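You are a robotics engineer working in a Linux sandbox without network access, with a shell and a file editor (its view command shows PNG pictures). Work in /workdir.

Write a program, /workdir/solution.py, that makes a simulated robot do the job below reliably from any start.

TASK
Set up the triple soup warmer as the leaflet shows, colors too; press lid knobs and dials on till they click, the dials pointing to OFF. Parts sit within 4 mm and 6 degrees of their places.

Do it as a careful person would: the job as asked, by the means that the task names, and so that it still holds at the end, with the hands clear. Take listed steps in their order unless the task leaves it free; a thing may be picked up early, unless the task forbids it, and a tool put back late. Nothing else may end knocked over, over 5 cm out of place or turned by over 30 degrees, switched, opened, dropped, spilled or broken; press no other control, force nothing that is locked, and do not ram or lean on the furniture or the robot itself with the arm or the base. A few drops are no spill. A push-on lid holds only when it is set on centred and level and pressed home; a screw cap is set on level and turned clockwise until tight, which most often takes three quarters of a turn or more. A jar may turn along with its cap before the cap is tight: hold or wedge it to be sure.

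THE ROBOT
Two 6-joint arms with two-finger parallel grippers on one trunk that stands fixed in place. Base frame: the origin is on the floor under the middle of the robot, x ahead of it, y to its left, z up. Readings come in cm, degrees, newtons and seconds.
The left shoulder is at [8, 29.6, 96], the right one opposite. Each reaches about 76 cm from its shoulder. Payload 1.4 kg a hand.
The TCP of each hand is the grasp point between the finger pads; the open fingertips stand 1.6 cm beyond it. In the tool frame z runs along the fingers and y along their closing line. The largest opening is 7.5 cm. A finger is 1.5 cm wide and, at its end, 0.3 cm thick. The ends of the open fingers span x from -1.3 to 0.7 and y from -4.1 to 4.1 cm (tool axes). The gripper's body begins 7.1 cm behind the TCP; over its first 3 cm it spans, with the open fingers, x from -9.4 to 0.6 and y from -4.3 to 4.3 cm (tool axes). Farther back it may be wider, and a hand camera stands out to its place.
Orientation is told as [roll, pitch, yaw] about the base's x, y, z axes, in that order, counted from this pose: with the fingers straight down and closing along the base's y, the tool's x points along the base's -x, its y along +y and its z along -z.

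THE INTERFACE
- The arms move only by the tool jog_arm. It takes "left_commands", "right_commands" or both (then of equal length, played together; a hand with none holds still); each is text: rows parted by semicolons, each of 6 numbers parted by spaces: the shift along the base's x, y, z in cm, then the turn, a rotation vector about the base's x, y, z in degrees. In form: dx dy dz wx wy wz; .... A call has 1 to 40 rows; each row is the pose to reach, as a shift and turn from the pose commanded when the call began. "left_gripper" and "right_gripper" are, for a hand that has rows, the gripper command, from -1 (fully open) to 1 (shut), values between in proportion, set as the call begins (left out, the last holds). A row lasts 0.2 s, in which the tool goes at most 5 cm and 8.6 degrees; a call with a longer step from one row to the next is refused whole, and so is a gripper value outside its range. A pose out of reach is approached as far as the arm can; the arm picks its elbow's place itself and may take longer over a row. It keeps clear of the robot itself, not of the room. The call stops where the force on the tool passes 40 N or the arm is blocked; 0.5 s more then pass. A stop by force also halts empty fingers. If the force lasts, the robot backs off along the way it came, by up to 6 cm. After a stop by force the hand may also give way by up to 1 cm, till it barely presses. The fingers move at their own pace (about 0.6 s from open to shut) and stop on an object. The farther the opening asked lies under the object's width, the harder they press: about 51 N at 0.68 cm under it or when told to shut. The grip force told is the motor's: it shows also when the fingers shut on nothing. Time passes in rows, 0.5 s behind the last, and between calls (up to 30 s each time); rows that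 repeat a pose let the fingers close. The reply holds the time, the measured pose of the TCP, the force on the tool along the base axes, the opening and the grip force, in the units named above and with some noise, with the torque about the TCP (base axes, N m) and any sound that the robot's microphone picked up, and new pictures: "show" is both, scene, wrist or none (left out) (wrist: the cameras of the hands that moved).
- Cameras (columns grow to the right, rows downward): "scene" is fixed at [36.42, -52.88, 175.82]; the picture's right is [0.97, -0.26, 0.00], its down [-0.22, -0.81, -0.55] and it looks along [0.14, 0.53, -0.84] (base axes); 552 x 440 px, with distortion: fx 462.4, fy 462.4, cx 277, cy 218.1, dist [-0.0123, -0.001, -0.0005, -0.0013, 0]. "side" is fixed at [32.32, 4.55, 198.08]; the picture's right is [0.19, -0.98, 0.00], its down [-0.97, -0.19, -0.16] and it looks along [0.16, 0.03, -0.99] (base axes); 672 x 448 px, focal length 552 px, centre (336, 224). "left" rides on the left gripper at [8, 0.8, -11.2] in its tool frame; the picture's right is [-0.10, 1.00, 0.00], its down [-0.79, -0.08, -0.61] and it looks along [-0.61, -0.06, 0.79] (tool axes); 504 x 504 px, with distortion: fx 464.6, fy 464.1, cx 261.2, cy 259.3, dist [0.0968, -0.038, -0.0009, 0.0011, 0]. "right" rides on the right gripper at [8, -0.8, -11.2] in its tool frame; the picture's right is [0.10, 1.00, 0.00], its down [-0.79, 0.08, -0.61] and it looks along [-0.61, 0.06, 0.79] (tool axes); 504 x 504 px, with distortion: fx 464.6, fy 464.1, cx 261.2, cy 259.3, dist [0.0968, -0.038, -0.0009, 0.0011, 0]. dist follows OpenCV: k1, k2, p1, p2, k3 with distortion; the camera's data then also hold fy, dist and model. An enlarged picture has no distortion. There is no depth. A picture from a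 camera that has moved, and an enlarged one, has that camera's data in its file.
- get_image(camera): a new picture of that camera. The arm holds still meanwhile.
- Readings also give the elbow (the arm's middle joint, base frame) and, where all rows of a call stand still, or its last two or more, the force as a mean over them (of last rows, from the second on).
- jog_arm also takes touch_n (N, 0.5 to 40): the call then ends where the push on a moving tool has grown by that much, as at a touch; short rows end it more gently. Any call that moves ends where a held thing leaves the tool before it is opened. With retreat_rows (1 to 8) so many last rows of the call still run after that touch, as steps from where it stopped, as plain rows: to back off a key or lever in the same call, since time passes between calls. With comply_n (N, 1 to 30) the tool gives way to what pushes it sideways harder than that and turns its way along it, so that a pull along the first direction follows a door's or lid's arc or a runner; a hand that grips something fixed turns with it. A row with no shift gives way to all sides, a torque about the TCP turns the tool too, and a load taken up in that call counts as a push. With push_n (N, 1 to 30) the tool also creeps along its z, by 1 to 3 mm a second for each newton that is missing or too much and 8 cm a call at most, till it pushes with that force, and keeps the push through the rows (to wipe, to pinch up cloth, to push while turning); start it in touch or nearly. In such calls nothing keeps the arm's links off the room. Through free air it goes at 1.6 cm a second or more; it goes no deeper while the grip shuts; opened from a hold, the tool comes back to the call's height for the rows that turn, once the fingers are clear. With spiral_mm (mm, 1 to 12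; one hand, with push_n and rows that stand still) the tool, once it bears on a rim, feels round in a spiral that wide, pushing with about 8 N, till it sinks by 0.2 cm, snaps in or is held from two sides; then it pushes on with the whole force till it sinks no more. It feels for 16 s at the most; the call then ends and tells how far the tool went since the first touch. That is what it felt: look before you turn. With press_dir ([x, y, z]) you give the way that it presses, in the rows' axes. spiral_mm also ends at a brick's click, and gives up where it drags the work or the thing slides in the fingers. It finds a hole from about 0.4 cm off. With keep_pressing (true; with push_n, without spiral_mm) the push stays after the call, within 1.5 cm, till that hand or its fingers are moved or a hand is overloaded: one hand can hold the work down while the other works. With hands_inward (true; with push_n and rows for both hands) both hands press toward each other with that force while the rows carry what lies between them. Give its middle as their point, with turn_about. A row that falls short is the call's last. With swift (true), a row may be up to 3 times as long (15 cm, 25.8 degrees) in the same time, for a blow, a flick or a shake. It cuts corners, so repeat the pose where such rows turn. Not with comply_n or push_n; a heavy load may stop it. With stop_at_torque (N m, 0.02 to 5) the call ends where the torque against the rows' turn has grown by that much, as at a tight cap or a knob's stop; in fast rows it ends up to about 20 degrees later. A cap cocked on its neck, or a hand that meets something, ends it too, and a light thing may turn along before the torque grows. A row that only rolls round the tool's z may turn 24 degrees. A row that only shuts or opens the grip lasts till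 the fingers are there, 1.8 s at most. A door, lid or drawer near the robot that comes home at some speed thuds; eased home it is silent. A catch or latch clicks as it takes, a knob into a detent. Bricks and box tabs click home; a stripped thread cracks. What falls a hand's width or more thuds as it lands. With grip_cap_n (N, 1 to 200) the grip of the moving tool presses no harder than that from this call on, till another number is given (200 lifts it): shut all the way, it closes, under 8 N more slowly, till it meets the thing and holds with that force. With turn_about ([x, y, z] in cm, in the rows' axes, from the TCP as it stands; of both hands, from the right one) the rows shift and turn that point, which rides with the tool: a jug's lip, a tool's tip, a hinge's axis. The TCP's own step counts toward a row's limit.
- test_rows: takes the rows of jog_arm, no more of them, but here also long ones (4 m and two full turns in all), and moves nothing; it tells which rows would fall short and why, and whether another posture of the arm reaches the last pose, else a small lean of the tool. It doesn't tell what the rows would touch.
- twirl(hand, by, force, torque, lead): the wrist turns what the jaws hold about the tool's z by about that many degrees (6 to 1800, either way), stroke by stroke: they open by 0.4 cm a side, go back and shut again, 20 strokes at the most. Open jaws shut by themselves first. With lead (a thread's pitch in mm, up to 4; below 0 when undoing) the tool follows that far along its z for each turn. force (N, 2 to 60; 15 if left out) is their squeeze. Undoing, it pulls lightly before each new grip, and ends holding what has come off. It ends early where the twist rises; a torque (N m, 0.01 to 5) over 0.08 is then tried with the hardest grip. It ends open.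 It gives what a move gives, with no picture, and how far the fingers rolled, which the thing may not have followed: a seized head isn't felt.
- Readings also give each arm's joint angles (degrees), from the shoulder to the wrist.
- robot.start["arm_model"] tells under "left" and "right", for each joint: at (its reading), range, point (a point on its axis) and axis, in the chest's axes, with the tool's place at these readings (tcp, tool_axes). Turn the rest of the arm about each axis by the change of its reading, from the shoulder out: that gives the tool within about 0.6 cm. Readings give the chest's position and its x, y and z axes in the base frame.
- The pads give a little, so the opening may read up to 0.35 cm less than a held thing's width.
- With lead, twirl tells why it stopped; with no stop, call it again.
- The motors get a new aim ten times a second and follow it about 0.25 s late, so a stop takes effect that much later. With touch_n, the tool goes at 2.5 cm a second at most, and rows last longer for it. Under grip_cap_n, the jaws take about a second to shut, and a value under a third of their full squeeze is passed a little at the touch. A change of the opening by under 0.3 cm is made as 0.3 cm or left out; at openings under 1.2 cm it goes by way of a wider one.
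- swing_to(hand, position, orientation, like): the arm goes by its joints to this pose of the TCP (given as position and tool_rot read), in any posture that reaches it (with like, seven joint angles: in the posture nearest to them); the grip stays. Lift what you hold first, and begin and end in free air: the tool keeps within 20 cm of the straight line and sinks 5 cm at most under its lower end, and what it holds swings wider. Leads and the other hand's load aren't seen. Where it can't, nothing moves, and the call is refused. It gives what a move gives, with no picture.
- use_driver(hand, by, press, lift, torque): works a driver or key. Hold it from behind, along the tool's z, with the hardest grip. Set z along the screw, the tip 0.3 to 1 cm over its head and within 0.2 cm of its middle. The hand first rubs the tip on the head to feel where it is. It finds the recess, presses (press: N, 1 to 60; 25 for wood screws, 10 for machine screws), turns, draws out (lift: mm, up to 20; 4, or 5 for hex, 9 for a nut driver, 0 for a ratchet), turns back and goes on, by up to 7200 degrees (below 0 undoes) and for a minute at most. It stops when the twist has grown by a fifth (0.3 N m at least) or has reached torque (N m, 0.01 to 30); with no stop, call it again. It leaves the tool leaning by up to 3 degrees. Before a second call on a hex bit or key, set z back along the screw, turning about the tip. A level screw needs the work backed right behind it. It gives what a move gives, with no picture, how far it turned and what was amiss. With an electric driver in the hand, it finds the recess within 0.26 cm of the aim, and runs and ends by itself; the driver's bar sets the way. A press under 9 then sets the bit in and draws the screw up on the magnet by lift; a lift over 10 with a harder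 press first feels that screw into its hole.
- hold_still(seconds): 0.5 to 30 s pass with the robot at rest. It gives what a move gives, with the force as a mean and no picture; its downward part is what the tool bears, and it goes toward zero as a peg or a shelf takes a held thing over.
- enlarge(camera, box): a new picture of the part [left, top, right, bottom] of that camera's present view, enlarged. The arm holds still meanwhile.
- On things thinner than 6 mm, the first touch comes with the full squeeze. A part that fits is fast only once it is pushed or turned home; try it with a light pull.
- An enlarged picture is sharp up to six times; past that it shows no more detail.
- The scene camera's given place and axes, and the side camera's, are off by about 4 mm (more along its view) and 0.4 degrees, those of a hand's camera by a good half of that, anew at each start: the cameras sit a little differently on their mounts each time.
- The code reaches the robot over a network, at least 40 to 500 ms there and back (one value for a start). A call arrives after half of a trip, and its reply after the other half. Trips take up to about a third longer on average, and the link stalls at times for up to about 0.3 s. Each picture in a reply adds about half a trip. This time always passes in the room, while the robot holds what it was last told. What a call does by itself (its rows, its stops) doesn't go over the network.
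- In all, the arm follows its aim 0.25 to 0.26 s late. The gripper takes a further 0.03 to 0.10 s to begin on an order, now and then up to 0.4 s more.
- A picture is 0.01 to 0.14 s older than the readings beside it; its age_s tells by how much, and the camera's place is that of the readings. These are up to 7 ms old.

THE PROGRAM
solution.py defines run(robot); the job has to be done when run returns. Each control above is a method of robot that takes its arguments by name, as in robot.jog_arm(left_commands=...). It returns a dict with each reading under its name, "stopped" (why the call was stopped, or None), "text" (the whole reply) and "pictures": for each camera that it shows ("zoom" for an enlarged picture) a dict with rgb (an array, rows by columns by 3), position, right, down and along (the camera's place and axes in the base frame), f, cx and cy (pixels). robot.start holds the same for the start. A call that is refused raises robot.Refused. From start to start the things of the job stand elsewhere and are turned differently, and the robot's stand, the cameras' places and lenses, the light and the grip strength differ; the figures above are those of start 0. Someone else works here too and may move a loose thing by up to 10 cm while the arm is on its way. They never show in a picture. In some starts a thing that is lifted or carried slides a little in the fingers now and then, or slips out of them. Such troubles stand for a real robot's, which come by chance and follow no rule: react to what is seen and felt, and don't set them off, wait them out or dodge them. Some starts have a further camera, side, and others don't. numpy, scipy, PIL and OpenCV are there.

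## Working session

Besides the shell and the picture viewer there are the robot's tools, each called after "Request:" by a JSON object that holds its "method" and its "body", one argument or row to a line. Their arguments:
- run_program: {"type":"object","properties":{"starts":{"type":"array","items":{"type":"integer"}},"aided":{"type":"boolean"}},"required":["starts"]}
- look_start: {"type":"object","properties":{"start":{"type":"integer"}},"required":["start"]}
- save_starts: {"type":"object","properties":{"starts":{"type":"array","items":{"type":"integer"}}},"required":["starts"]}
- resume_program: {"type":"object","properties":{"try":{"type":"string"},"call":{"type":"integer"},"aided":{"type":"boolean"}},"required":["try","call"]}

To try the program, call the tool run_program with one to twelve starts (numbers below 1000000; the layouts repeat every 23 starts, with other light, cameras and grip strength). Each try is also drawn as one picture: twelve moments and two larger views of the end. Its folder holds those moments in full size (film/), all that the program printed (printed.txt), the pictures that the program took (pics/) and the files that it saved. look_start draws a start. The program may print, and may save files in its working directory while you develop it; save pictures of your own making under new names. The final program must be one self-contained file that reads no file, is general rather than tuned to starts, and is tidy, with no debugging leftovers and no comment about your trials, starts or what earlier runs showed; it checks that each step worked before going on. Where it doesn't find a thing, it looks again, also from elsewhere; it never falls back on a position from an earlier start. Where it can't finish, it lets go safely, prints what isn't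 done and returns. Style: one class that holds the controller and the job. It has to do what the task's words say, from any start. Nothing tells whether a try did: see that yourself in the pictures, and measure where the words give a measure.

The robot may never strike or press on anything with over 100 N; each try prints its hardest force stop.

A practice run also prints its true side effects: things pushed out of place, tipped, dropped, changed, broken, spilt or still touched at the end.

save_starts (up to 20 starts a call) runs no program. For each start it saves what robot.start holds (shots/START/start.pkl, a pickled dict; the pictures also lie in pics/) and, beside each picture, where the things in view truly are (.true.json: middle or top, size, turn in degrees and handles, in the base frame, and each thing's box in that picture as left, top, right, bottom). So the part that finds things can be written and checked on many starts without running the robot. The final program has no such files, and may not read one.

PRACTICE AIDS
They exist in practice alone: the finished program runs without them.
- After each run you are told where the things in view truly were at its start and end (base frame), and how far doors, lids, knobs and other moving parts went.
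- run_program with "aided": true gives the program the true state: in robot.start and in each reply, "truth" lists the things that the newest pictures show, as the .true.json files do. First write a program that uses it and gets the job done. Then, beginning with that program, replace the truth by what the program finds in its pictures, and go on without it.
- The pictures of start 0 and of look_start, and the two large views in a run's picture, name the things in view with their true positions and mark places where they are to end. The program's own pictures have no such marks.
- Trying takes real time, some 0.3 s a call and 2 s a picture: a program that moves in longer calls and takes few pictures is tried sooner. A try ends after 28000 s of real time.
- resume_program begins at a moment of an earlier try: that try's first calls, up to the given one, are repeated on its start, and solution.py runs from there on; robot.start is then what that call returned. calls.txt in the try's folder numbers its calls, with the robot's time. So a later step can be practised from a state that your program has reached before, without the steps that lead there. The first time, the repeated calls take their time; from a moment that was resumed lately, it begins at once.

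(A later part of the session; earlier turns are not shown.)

View /workdir/v/end41a.png

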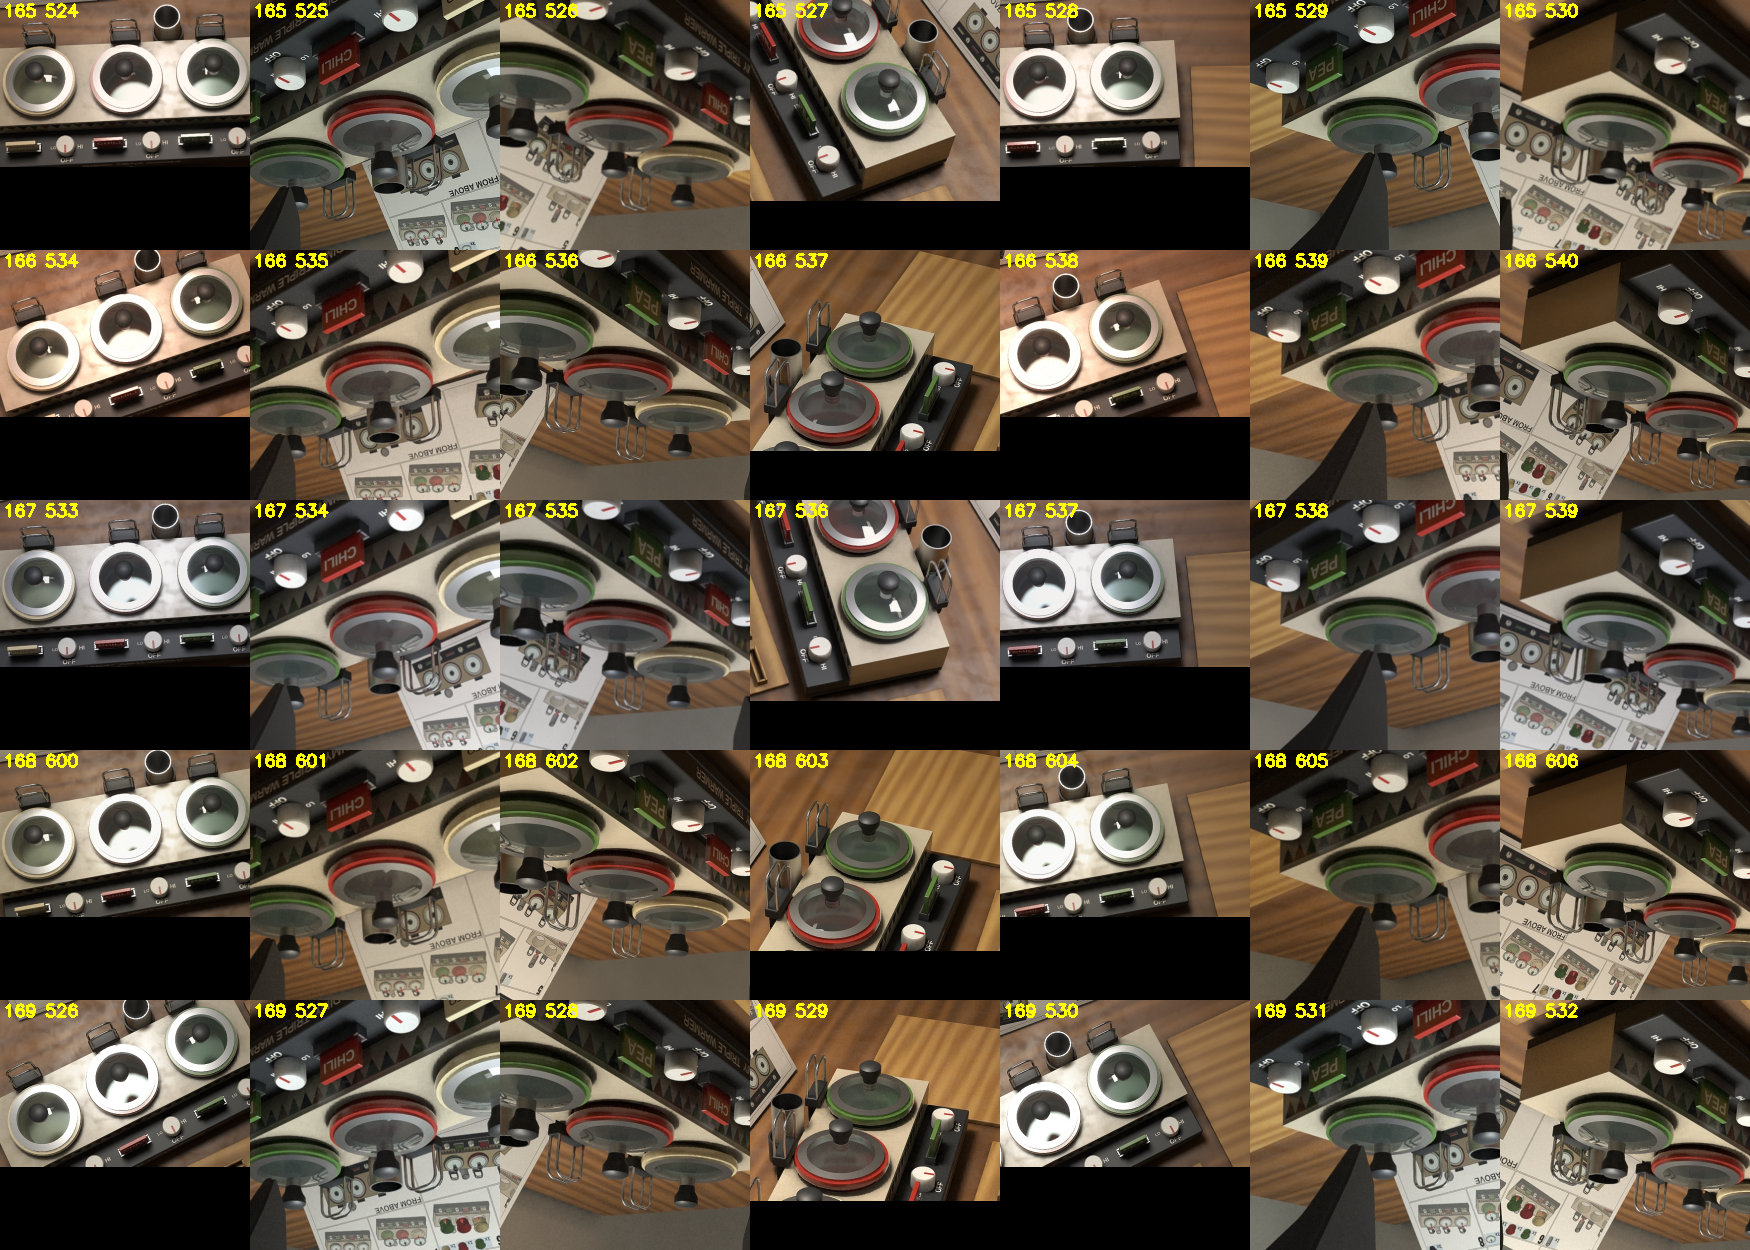

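View /workdir/v/end41b.png

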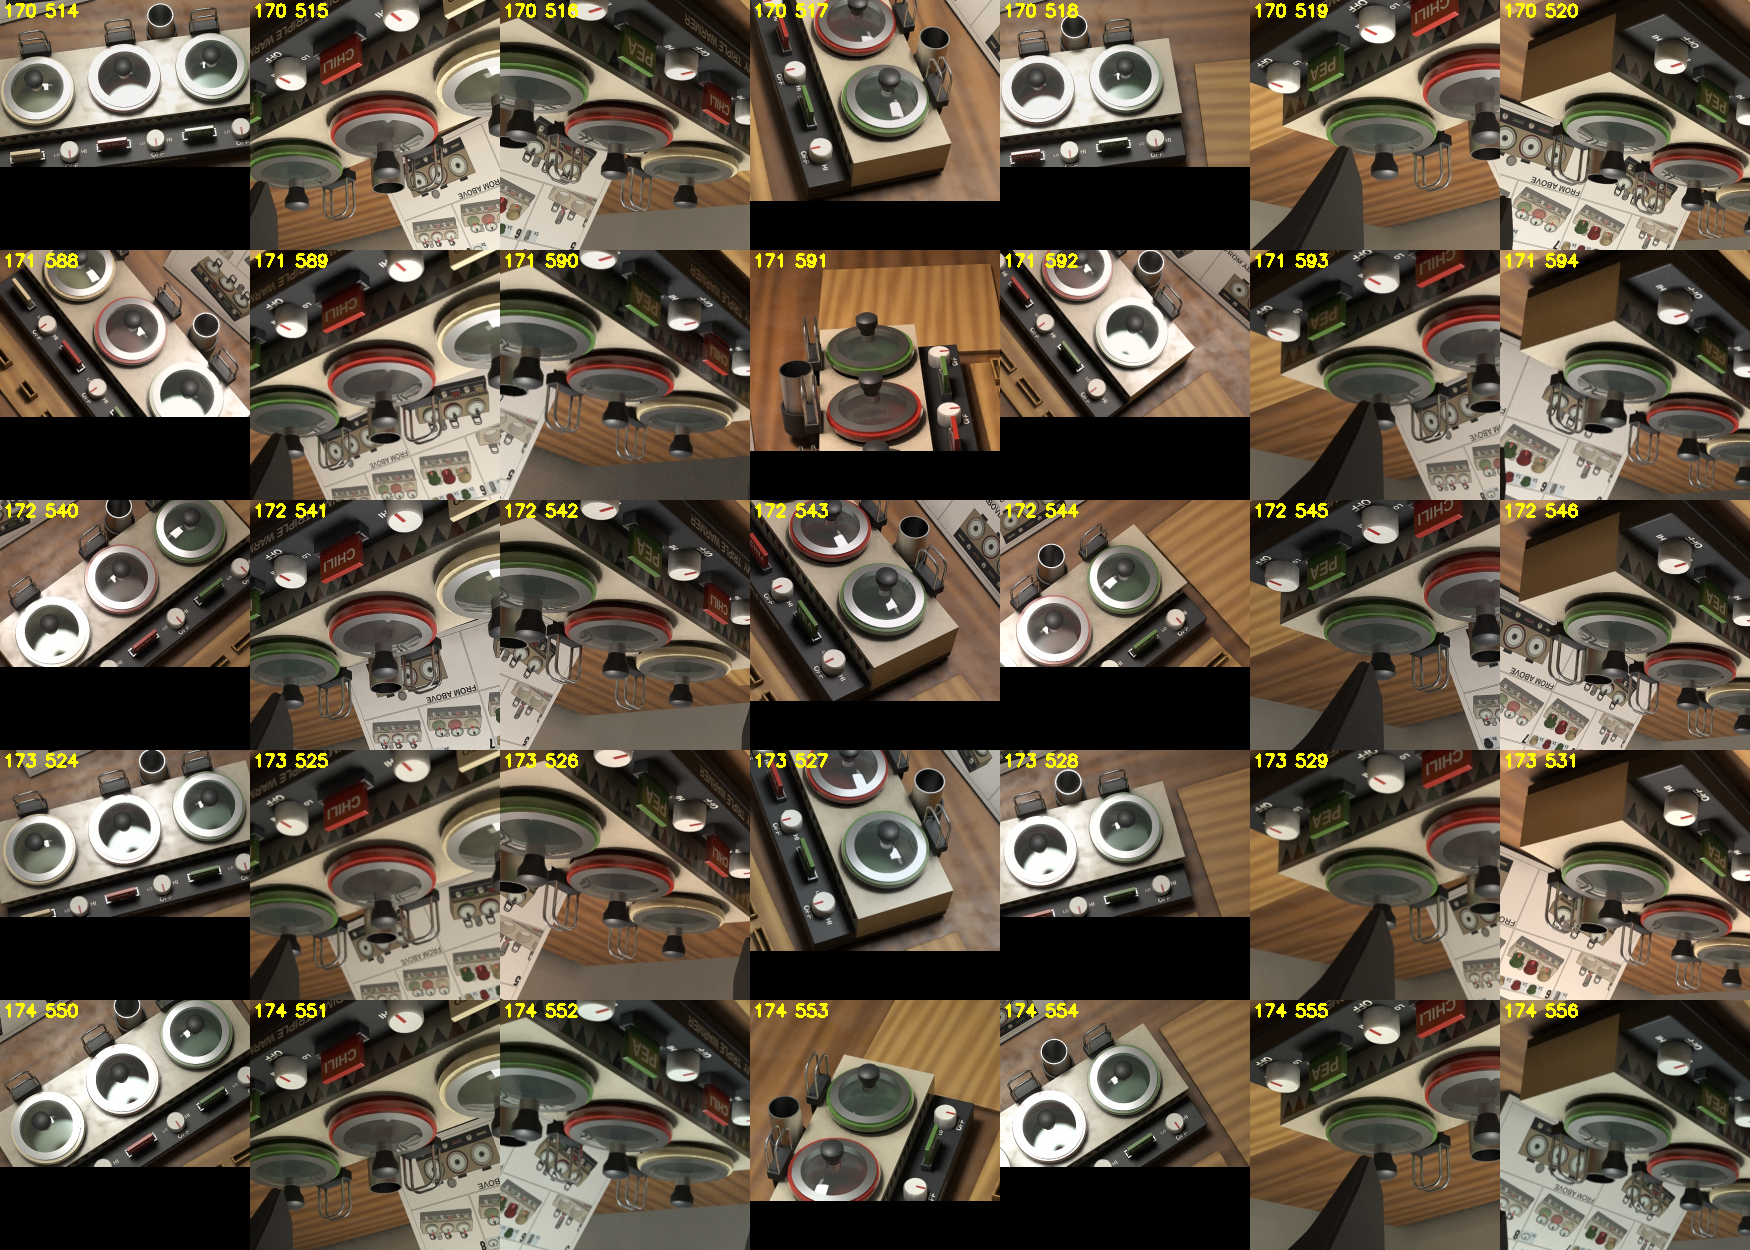

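View /workdir/v/end41c.png

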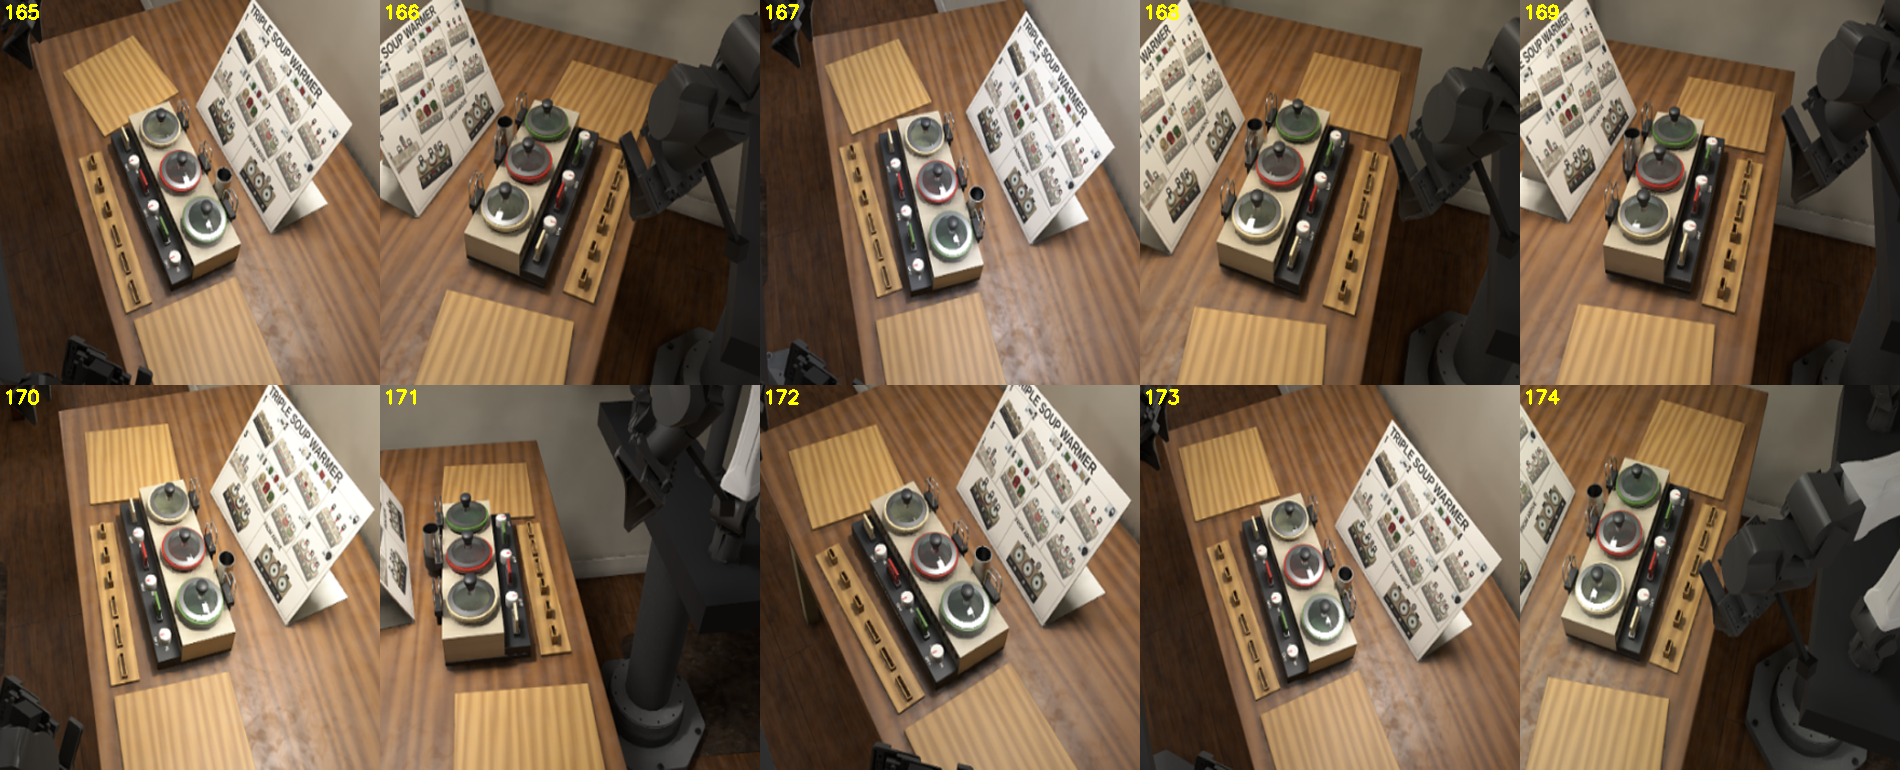

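```bash
cd /workdir; grep -n -i "sound\|heard\|snap\|tug\|pull\|home" solution.py | cut -c1-170 | head -50; echo ---; grep -rli "click" runs/*/printed.txt | wc -l; grep -rhi "click" runs/*/printed.txt | cut -c1-260 | head -12; echo ---; grep -rhi "sound\|microphone\|heard" runs/*/printed.txt | cut -c1-260 | sort | uniq -c | sort -rn | head -12
```

```text
6:set down or pressed home, and checked. Units are cm, degrees and newtons.
838:    def snapshot(self):
841:    def restore(self, snapshot):
842:        self.cov = snapshot[0].copy()
843:        for frame, state in zip(self.frames, snapshot[1]):
916:        if fit and fit.quality < 0.9 and (view.camera is holder.camera if holder else not thing.snapped):
1047:        """Plays commanded joint angles as rows, and notes snaps and a part that leaves the fingers."""
1059:            if part and HANDLING[part.kind].press and "snap" in reply["text"]:
1060:                part.snapped = True
1239:                               seat=None, snapped=False, tries=0, failures=[])
1267:            self.reset(part, board, part.home[1], [0.3, 0.3, 0.02, 0.3, 0.3, 90 if part.kind == "dial" else 2])
1303:                group[-1].home = group[0], group[-1].pose
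1402:        places = [part.home] + [self.place_in(seat)[:2] for seat in self.open_seats(part.kind)]
1405:        start, trials, spots = self.snapshot(), [], []
1413:                    trials.append(Record(evidence=favour * evidence, state=self.snapshot(), views=seen, fits=fits,
1510:            return [(*part.home, rule.entry)]
1635:        """Carries the held part over its place, lines it up, and sets it in or presses it home."""
1659:            if part.snapped or entered and not press:
1682:        """Pushes down harder and harder until the held part snaps home."""
1684:            if not arm.load.snapped:
1688:        """Makes one piece of the held knob and the lid that it has snapped on. Returns that and its seat."""
1697:    def way_home(self, part, seat):
1708:            way = self.way_home(cover, seat)
1728:        return (not part.lost and part.colour in (None, seat.colour) and part.snapped == rule.press
1803:        if part.snapped and seat.below:
1806:        elif part.snapped:
1811:        if part.snapped or move.final and self.sits_in(part, seat):
1828:            if part.lost or part.snapped or part.kind in COLOURED and not (part.tints or part.colour):
1849:                self.loosen(seat.part, self.jump_of(seat.part) * (0 if seat.part.snapped else 0.2) ** 2)
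1855:                off_centre = part.kind == "cover" and np.linalg.norm(self.way_home(part, seat)[:2]) > 0.32
---
1
    if "click" in self.push(arm, pose, -force * UP, 0.6, 2).lower():
---
      2     TEXT 86 heard: snap
      2     TEXT 72 heard: snap
      2     TEXT 62 heard: snap
      2     TEXT 38 heard: snap
      2     TEXT 36 heard: snap
      1     TEXT 94 heard: snap
      1     TEXT 90 heard: snap
      1     TEXT 82 heard: snap
      1     TEXT 80 heard: snap
      1     TEXT 79 heard: snap
      1     TEXT 65 heard: snap
      1     TEXT 64 heard: snap
```

```bash
cd /workdir; grep -n "^class \|^def \|    def " solution.py | cut -c1-130; sed -n 1,30p solution.py; grep -n "open(\|imread\|imwrite\|pickle\|truth" solution.py
```

```text
25:def turn(vector):
29:def turn_vector(matrix):
33:def rigid(rotation=np.eye(3), position=(0, 0, 0)):
39:def at(x=0.0, y=0.0, z=0.0, yaw=0.0):
43:def inverse(pose):
47:def carry(pose, points):
51:def carry_each(poses, points):
55:def screw(twist, pivot=np.zeros(3)):
61:def between(start, end):
66:def lever(arm):
73:def in_world(pose):
78:def heading(pose):
82:def lean(pose):
86:def levelled(pose):
90:def steadied(pose):
94:def wrap(angle, period=360):
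98:def unit(vectors):
102:def pointing(azimuth, tilt):
112:def edge(centres, tangents, radius=0.0, slope=0.0):
122:def spread_along(length):
127:def line(*corners, radius=0.0):
133:def ring(radius, z, x=0.0, y=0.0):
139:def flank(low, high, x=0.0, y=0.0):
149:def rim(half_x, half_y, z, x=0.0, y=0.0):
154:def posts(half_x, half_y, z0, z1, x=0.0, y=0.0):
159:def block(half_x, half_y, z0, z1, x=0.0, y=0.0):
163:def drum(*profile, x=0.0, y=0.0, sides=16):
168:def beam(start, end, radius):
173:def solid(corners):
180:def skin(corners, step):
190:def shape(edges, bodies, open_bodies=(), step=1.0):
197:def placed(solids, pose):
202:def gaps(solids, poses, cloud, enough=3.0):
212:def hidden(solids, points, eye):
230:def heights(solids, points, floor):
241:def outline(edges, eye):
262:def warmer_shape():
279:def tray_shape(half_x, half_y, holders=()):
287:def dial_shape():
292:def knob_at(z):
299:def marker_shape():
304:def rest_shape():
314:def cup_shape():
319:def crock_shape():
325:def lid_shape(edges, bodies):
333:def finger_shape(side):
345:def camera_bodies(mount):
388:def leaflet_seats():
413:def handling(width, opening, tips, entry, play=0.1, drops=(0.1,), grips=((0, 0, 0),), weight=0.1, symmetry=0,
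459:def joint_points(side, q):
467:def forward(side, q):
473:def joints_for(side, pose, least_elbow=ELBOW_KINK):
489:def joint_room(q):
494:def joint_twists(side, q):
500:def lead_for(side, q, force):
506:def grasps_for(kind, tipped):
520:def stances(kind, tips, step):
530:def straight_line(start, end):
544:def camera_pose(picture):
549:def lens_of(picture):
555:def project(lens, points):
566:def framed(lens, points, margin=4):
571:def sample(image, pixels):
576:def centroid(profiles, places):
582:def digest(picture):
590:def edge_maps(view, blur):
607:def without_edges(view, pixels, blockers):
617:def edge_score(view, poses, points, tangents, blur):
630:def edge_motion(lens, points, tangents, pivot):
639:def edges_across(view, pixels, normals, reach):
655:def likely_twists(view, points, tangents, pivot, cov, random):
684:def settle(view, points, tangents, pivot, cov, twist):
711:class SoupWarmerJob:
712:    def __init__(self, robot):
724:    def add_frame(self, name, parent, pose, sigma, **more):
733:    def add_camera(self, name, parent, pose, picture, shift, swing):
736:    def add_arm(self, name, side):
752:    def partner(self, arm):
755:    def holder(self, thing):
758:    def take_reading(self, arm, reply):
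766:    def set_read(self, arm, pose):
779:    def world(self, frame):
782:    def relative(self, frame, origin):
785:    def drift(self, frame):
793:    def drift_from(self, frame, origin):
797:    def doubt(self, frame, origin):
801:    def loosen(self, frame, sigma):
804:    def remap(self, frame, matrix):
808:    def reset(self, frame, parent, pose, sigma):
813:    def hang(self, frame, parent):
820:    def correct(self, matrix, cov, information, twist):
832:    def observe(self, matrix, values, sigma):
838:    def snapshot(self):
841:    def restore(self, snapshot):
846:    def rest_on(self, part, pose):
853:    def arm_solids(self, arm, links=True):
863:    def present(self, *but):
866:    def solids_of(self, things):
869:    def bulk_of(self, things):
872:    def blockers(self, camera):
876:    def visible_edges(self, view, thing, spacing=3.5):
889:    def fit(self, view, things, slack=FIT_SLACK, jump=None, needed=0.4):
908:    def accept(self, fit):
913:    def track(self, view, thing, jump):
925:    def jump_of(self, thing):
935:    def take_view(self, camera, around=None, size=11):
952:    def study(self, view, focus=()):
969:    def note(self, view, thing, fit):
982:    def colours_at(self, view, thing, points):
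989:    def redness_at(self, view, dial, points):
993:    def read_pointer(self, view, dial):
1014:    def look(self, arm, focus, far=0, enough=None):
1029:    def measure(self, arm, part, against, accuracy):
1036:    def joints(self, arm, poses):
1042:    def hand_at(self, arm, q):
1046:    def send(self, arm, aims, **options):
1073:    def aim_afresh(self, arm):
1084:    def ease_aim(self, arm, *aims):
1091:    def holding_lead(self, arm, q):
1095:    def glide(self, arm, legs, speed=1.0, free=True, **options):
1127:    def set_grip(self, arm, gap):
1130:    def within_reach(self, arm, pose, pivot):
1138:    def move_straight(self, arm, pose, speed=0.6, free=True):
1144:    def steer(self, arm, pose, point, tolerance, tries=4):
1167:    def push(self, arm, pose, forces):
1174:    def obstacles(self, without=None):
1181:    def finger_cloud(self, gap):
1184:    def raised(self, arm, q, height):
1195:    def travel(self, arm, pose, gap=None):
1222:    def rise(self, arm, height):
1225:    def park(self, *arms):
1231:    def make_room_for(self, arm):
1236:    def add_thing(self, name, kind, parent, pose):
1243:    def fit_board(self, view, group):
1258:    def find_board(self, view, group, beside):
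1271:    def check_board(self, board):
1286:    def outlooks(self):
1296:    def survey(self):
1322:    def views_of(self, point, size):
1329:    def view_from_above(self, point):
1340:    def inspect(self, point, size):
1352:    def ground(self, points):
1362:    def likely_poses(self, part, views, centre, radius, tips):
1390:    def weigh(self, part, views, pose, slack):
1400:    def locate(self, part, views, centre, radius, needed):
1426:    def search(self, part):
1444:    def grasp_costs(self, arm, part, pose, tipped, lift):
1463:    def plan(self, part, source, target):
1492:    def place_of(self, part):
1498:    def place_in(self, seat):
1501:    def headroom(self, part):
1506:    def free_spots(self, part, near, stance=np.eye(4)):
1526:    def seating_move(self, part, seat):
1540:    def righting_move(self, part):
1559:    def way_out(self, part, hand):
1563:    def withdraw(self, arm, part):
1571:    def pick(self, part, move):
1575:        def hand(distance):
1580:        def check(far):
1608:    def lift(self, arm, height):
1616:    def take_up(self, arm, part, grasp):
1626:    def check_load(self, arm, against, accuracy):
1634:    def place(self, arm, target, drop, press=False):
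1638:        def hand(height):
1665:    def offset(self, arm, pose):
1669:    def lower(self, arm, pose):
1681:    def press(self, arm, pose):
1687:    def join(self, arm, seat):
1697:    def way_home(self, part, seat):
1701:    def centre(self, arm, seat):
1714:    def let_go(self, arm, part, target):
1724:    def sits_in(self, part, seat):
1731:    def set_down(self, arm):
1740:    def put_back(self, arm, place):
1745:    def recover(self, part, move):
1755:    def attempt(self, action, *arguments):
1764:    def name_colours(self, kind):
1771:    def open_seats(self, kind):
1774:    def to_do(self):
1782:    def next_move(self, parts, seats):
1799:    def carry_out(self, part, seat, move):
1816:    def retrieve(self, part):
1825:    def advance(self, parts, seats):
1842:    def review(self):
1860:    def run(self):
1873:def run(robot):
"""Set up the triple soup warmer with two soft arms.

Every thing, camera and hand is a frame in one Kalman filter. Pictures correct the
frames by matching edge models, so the hands' pose errors are learnt on the way.
Each part is then looked at, gripped, measured in the hand, aligned over its seat,
set down or pressed home, and checked. Units are cm, degrees and newtons.
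"""
from contextlib import suppress
from functools import cache
from itertools import chain
from types import SimpleNamespace as Record

import cv2
import numpy as np
from scipy.optimize import linear_sum_assignment
from scipy.spatial import ConvexHull
from scipy.spatial.transform import Rotation

# ---------------------------------------------------------------- rigid motions

DOWN = np.diag([-1.0, 1.0, -1.0])
UP = np.array([0.0, 0.0, 1.0])


def turn(vector):
    return Rotation.from_rotvec(vector, degrees=True).as_matrix()


def turn_vector(matrix):
    return Rotation.from_matrix(matrix).as_rotvec(degrees=True)
```

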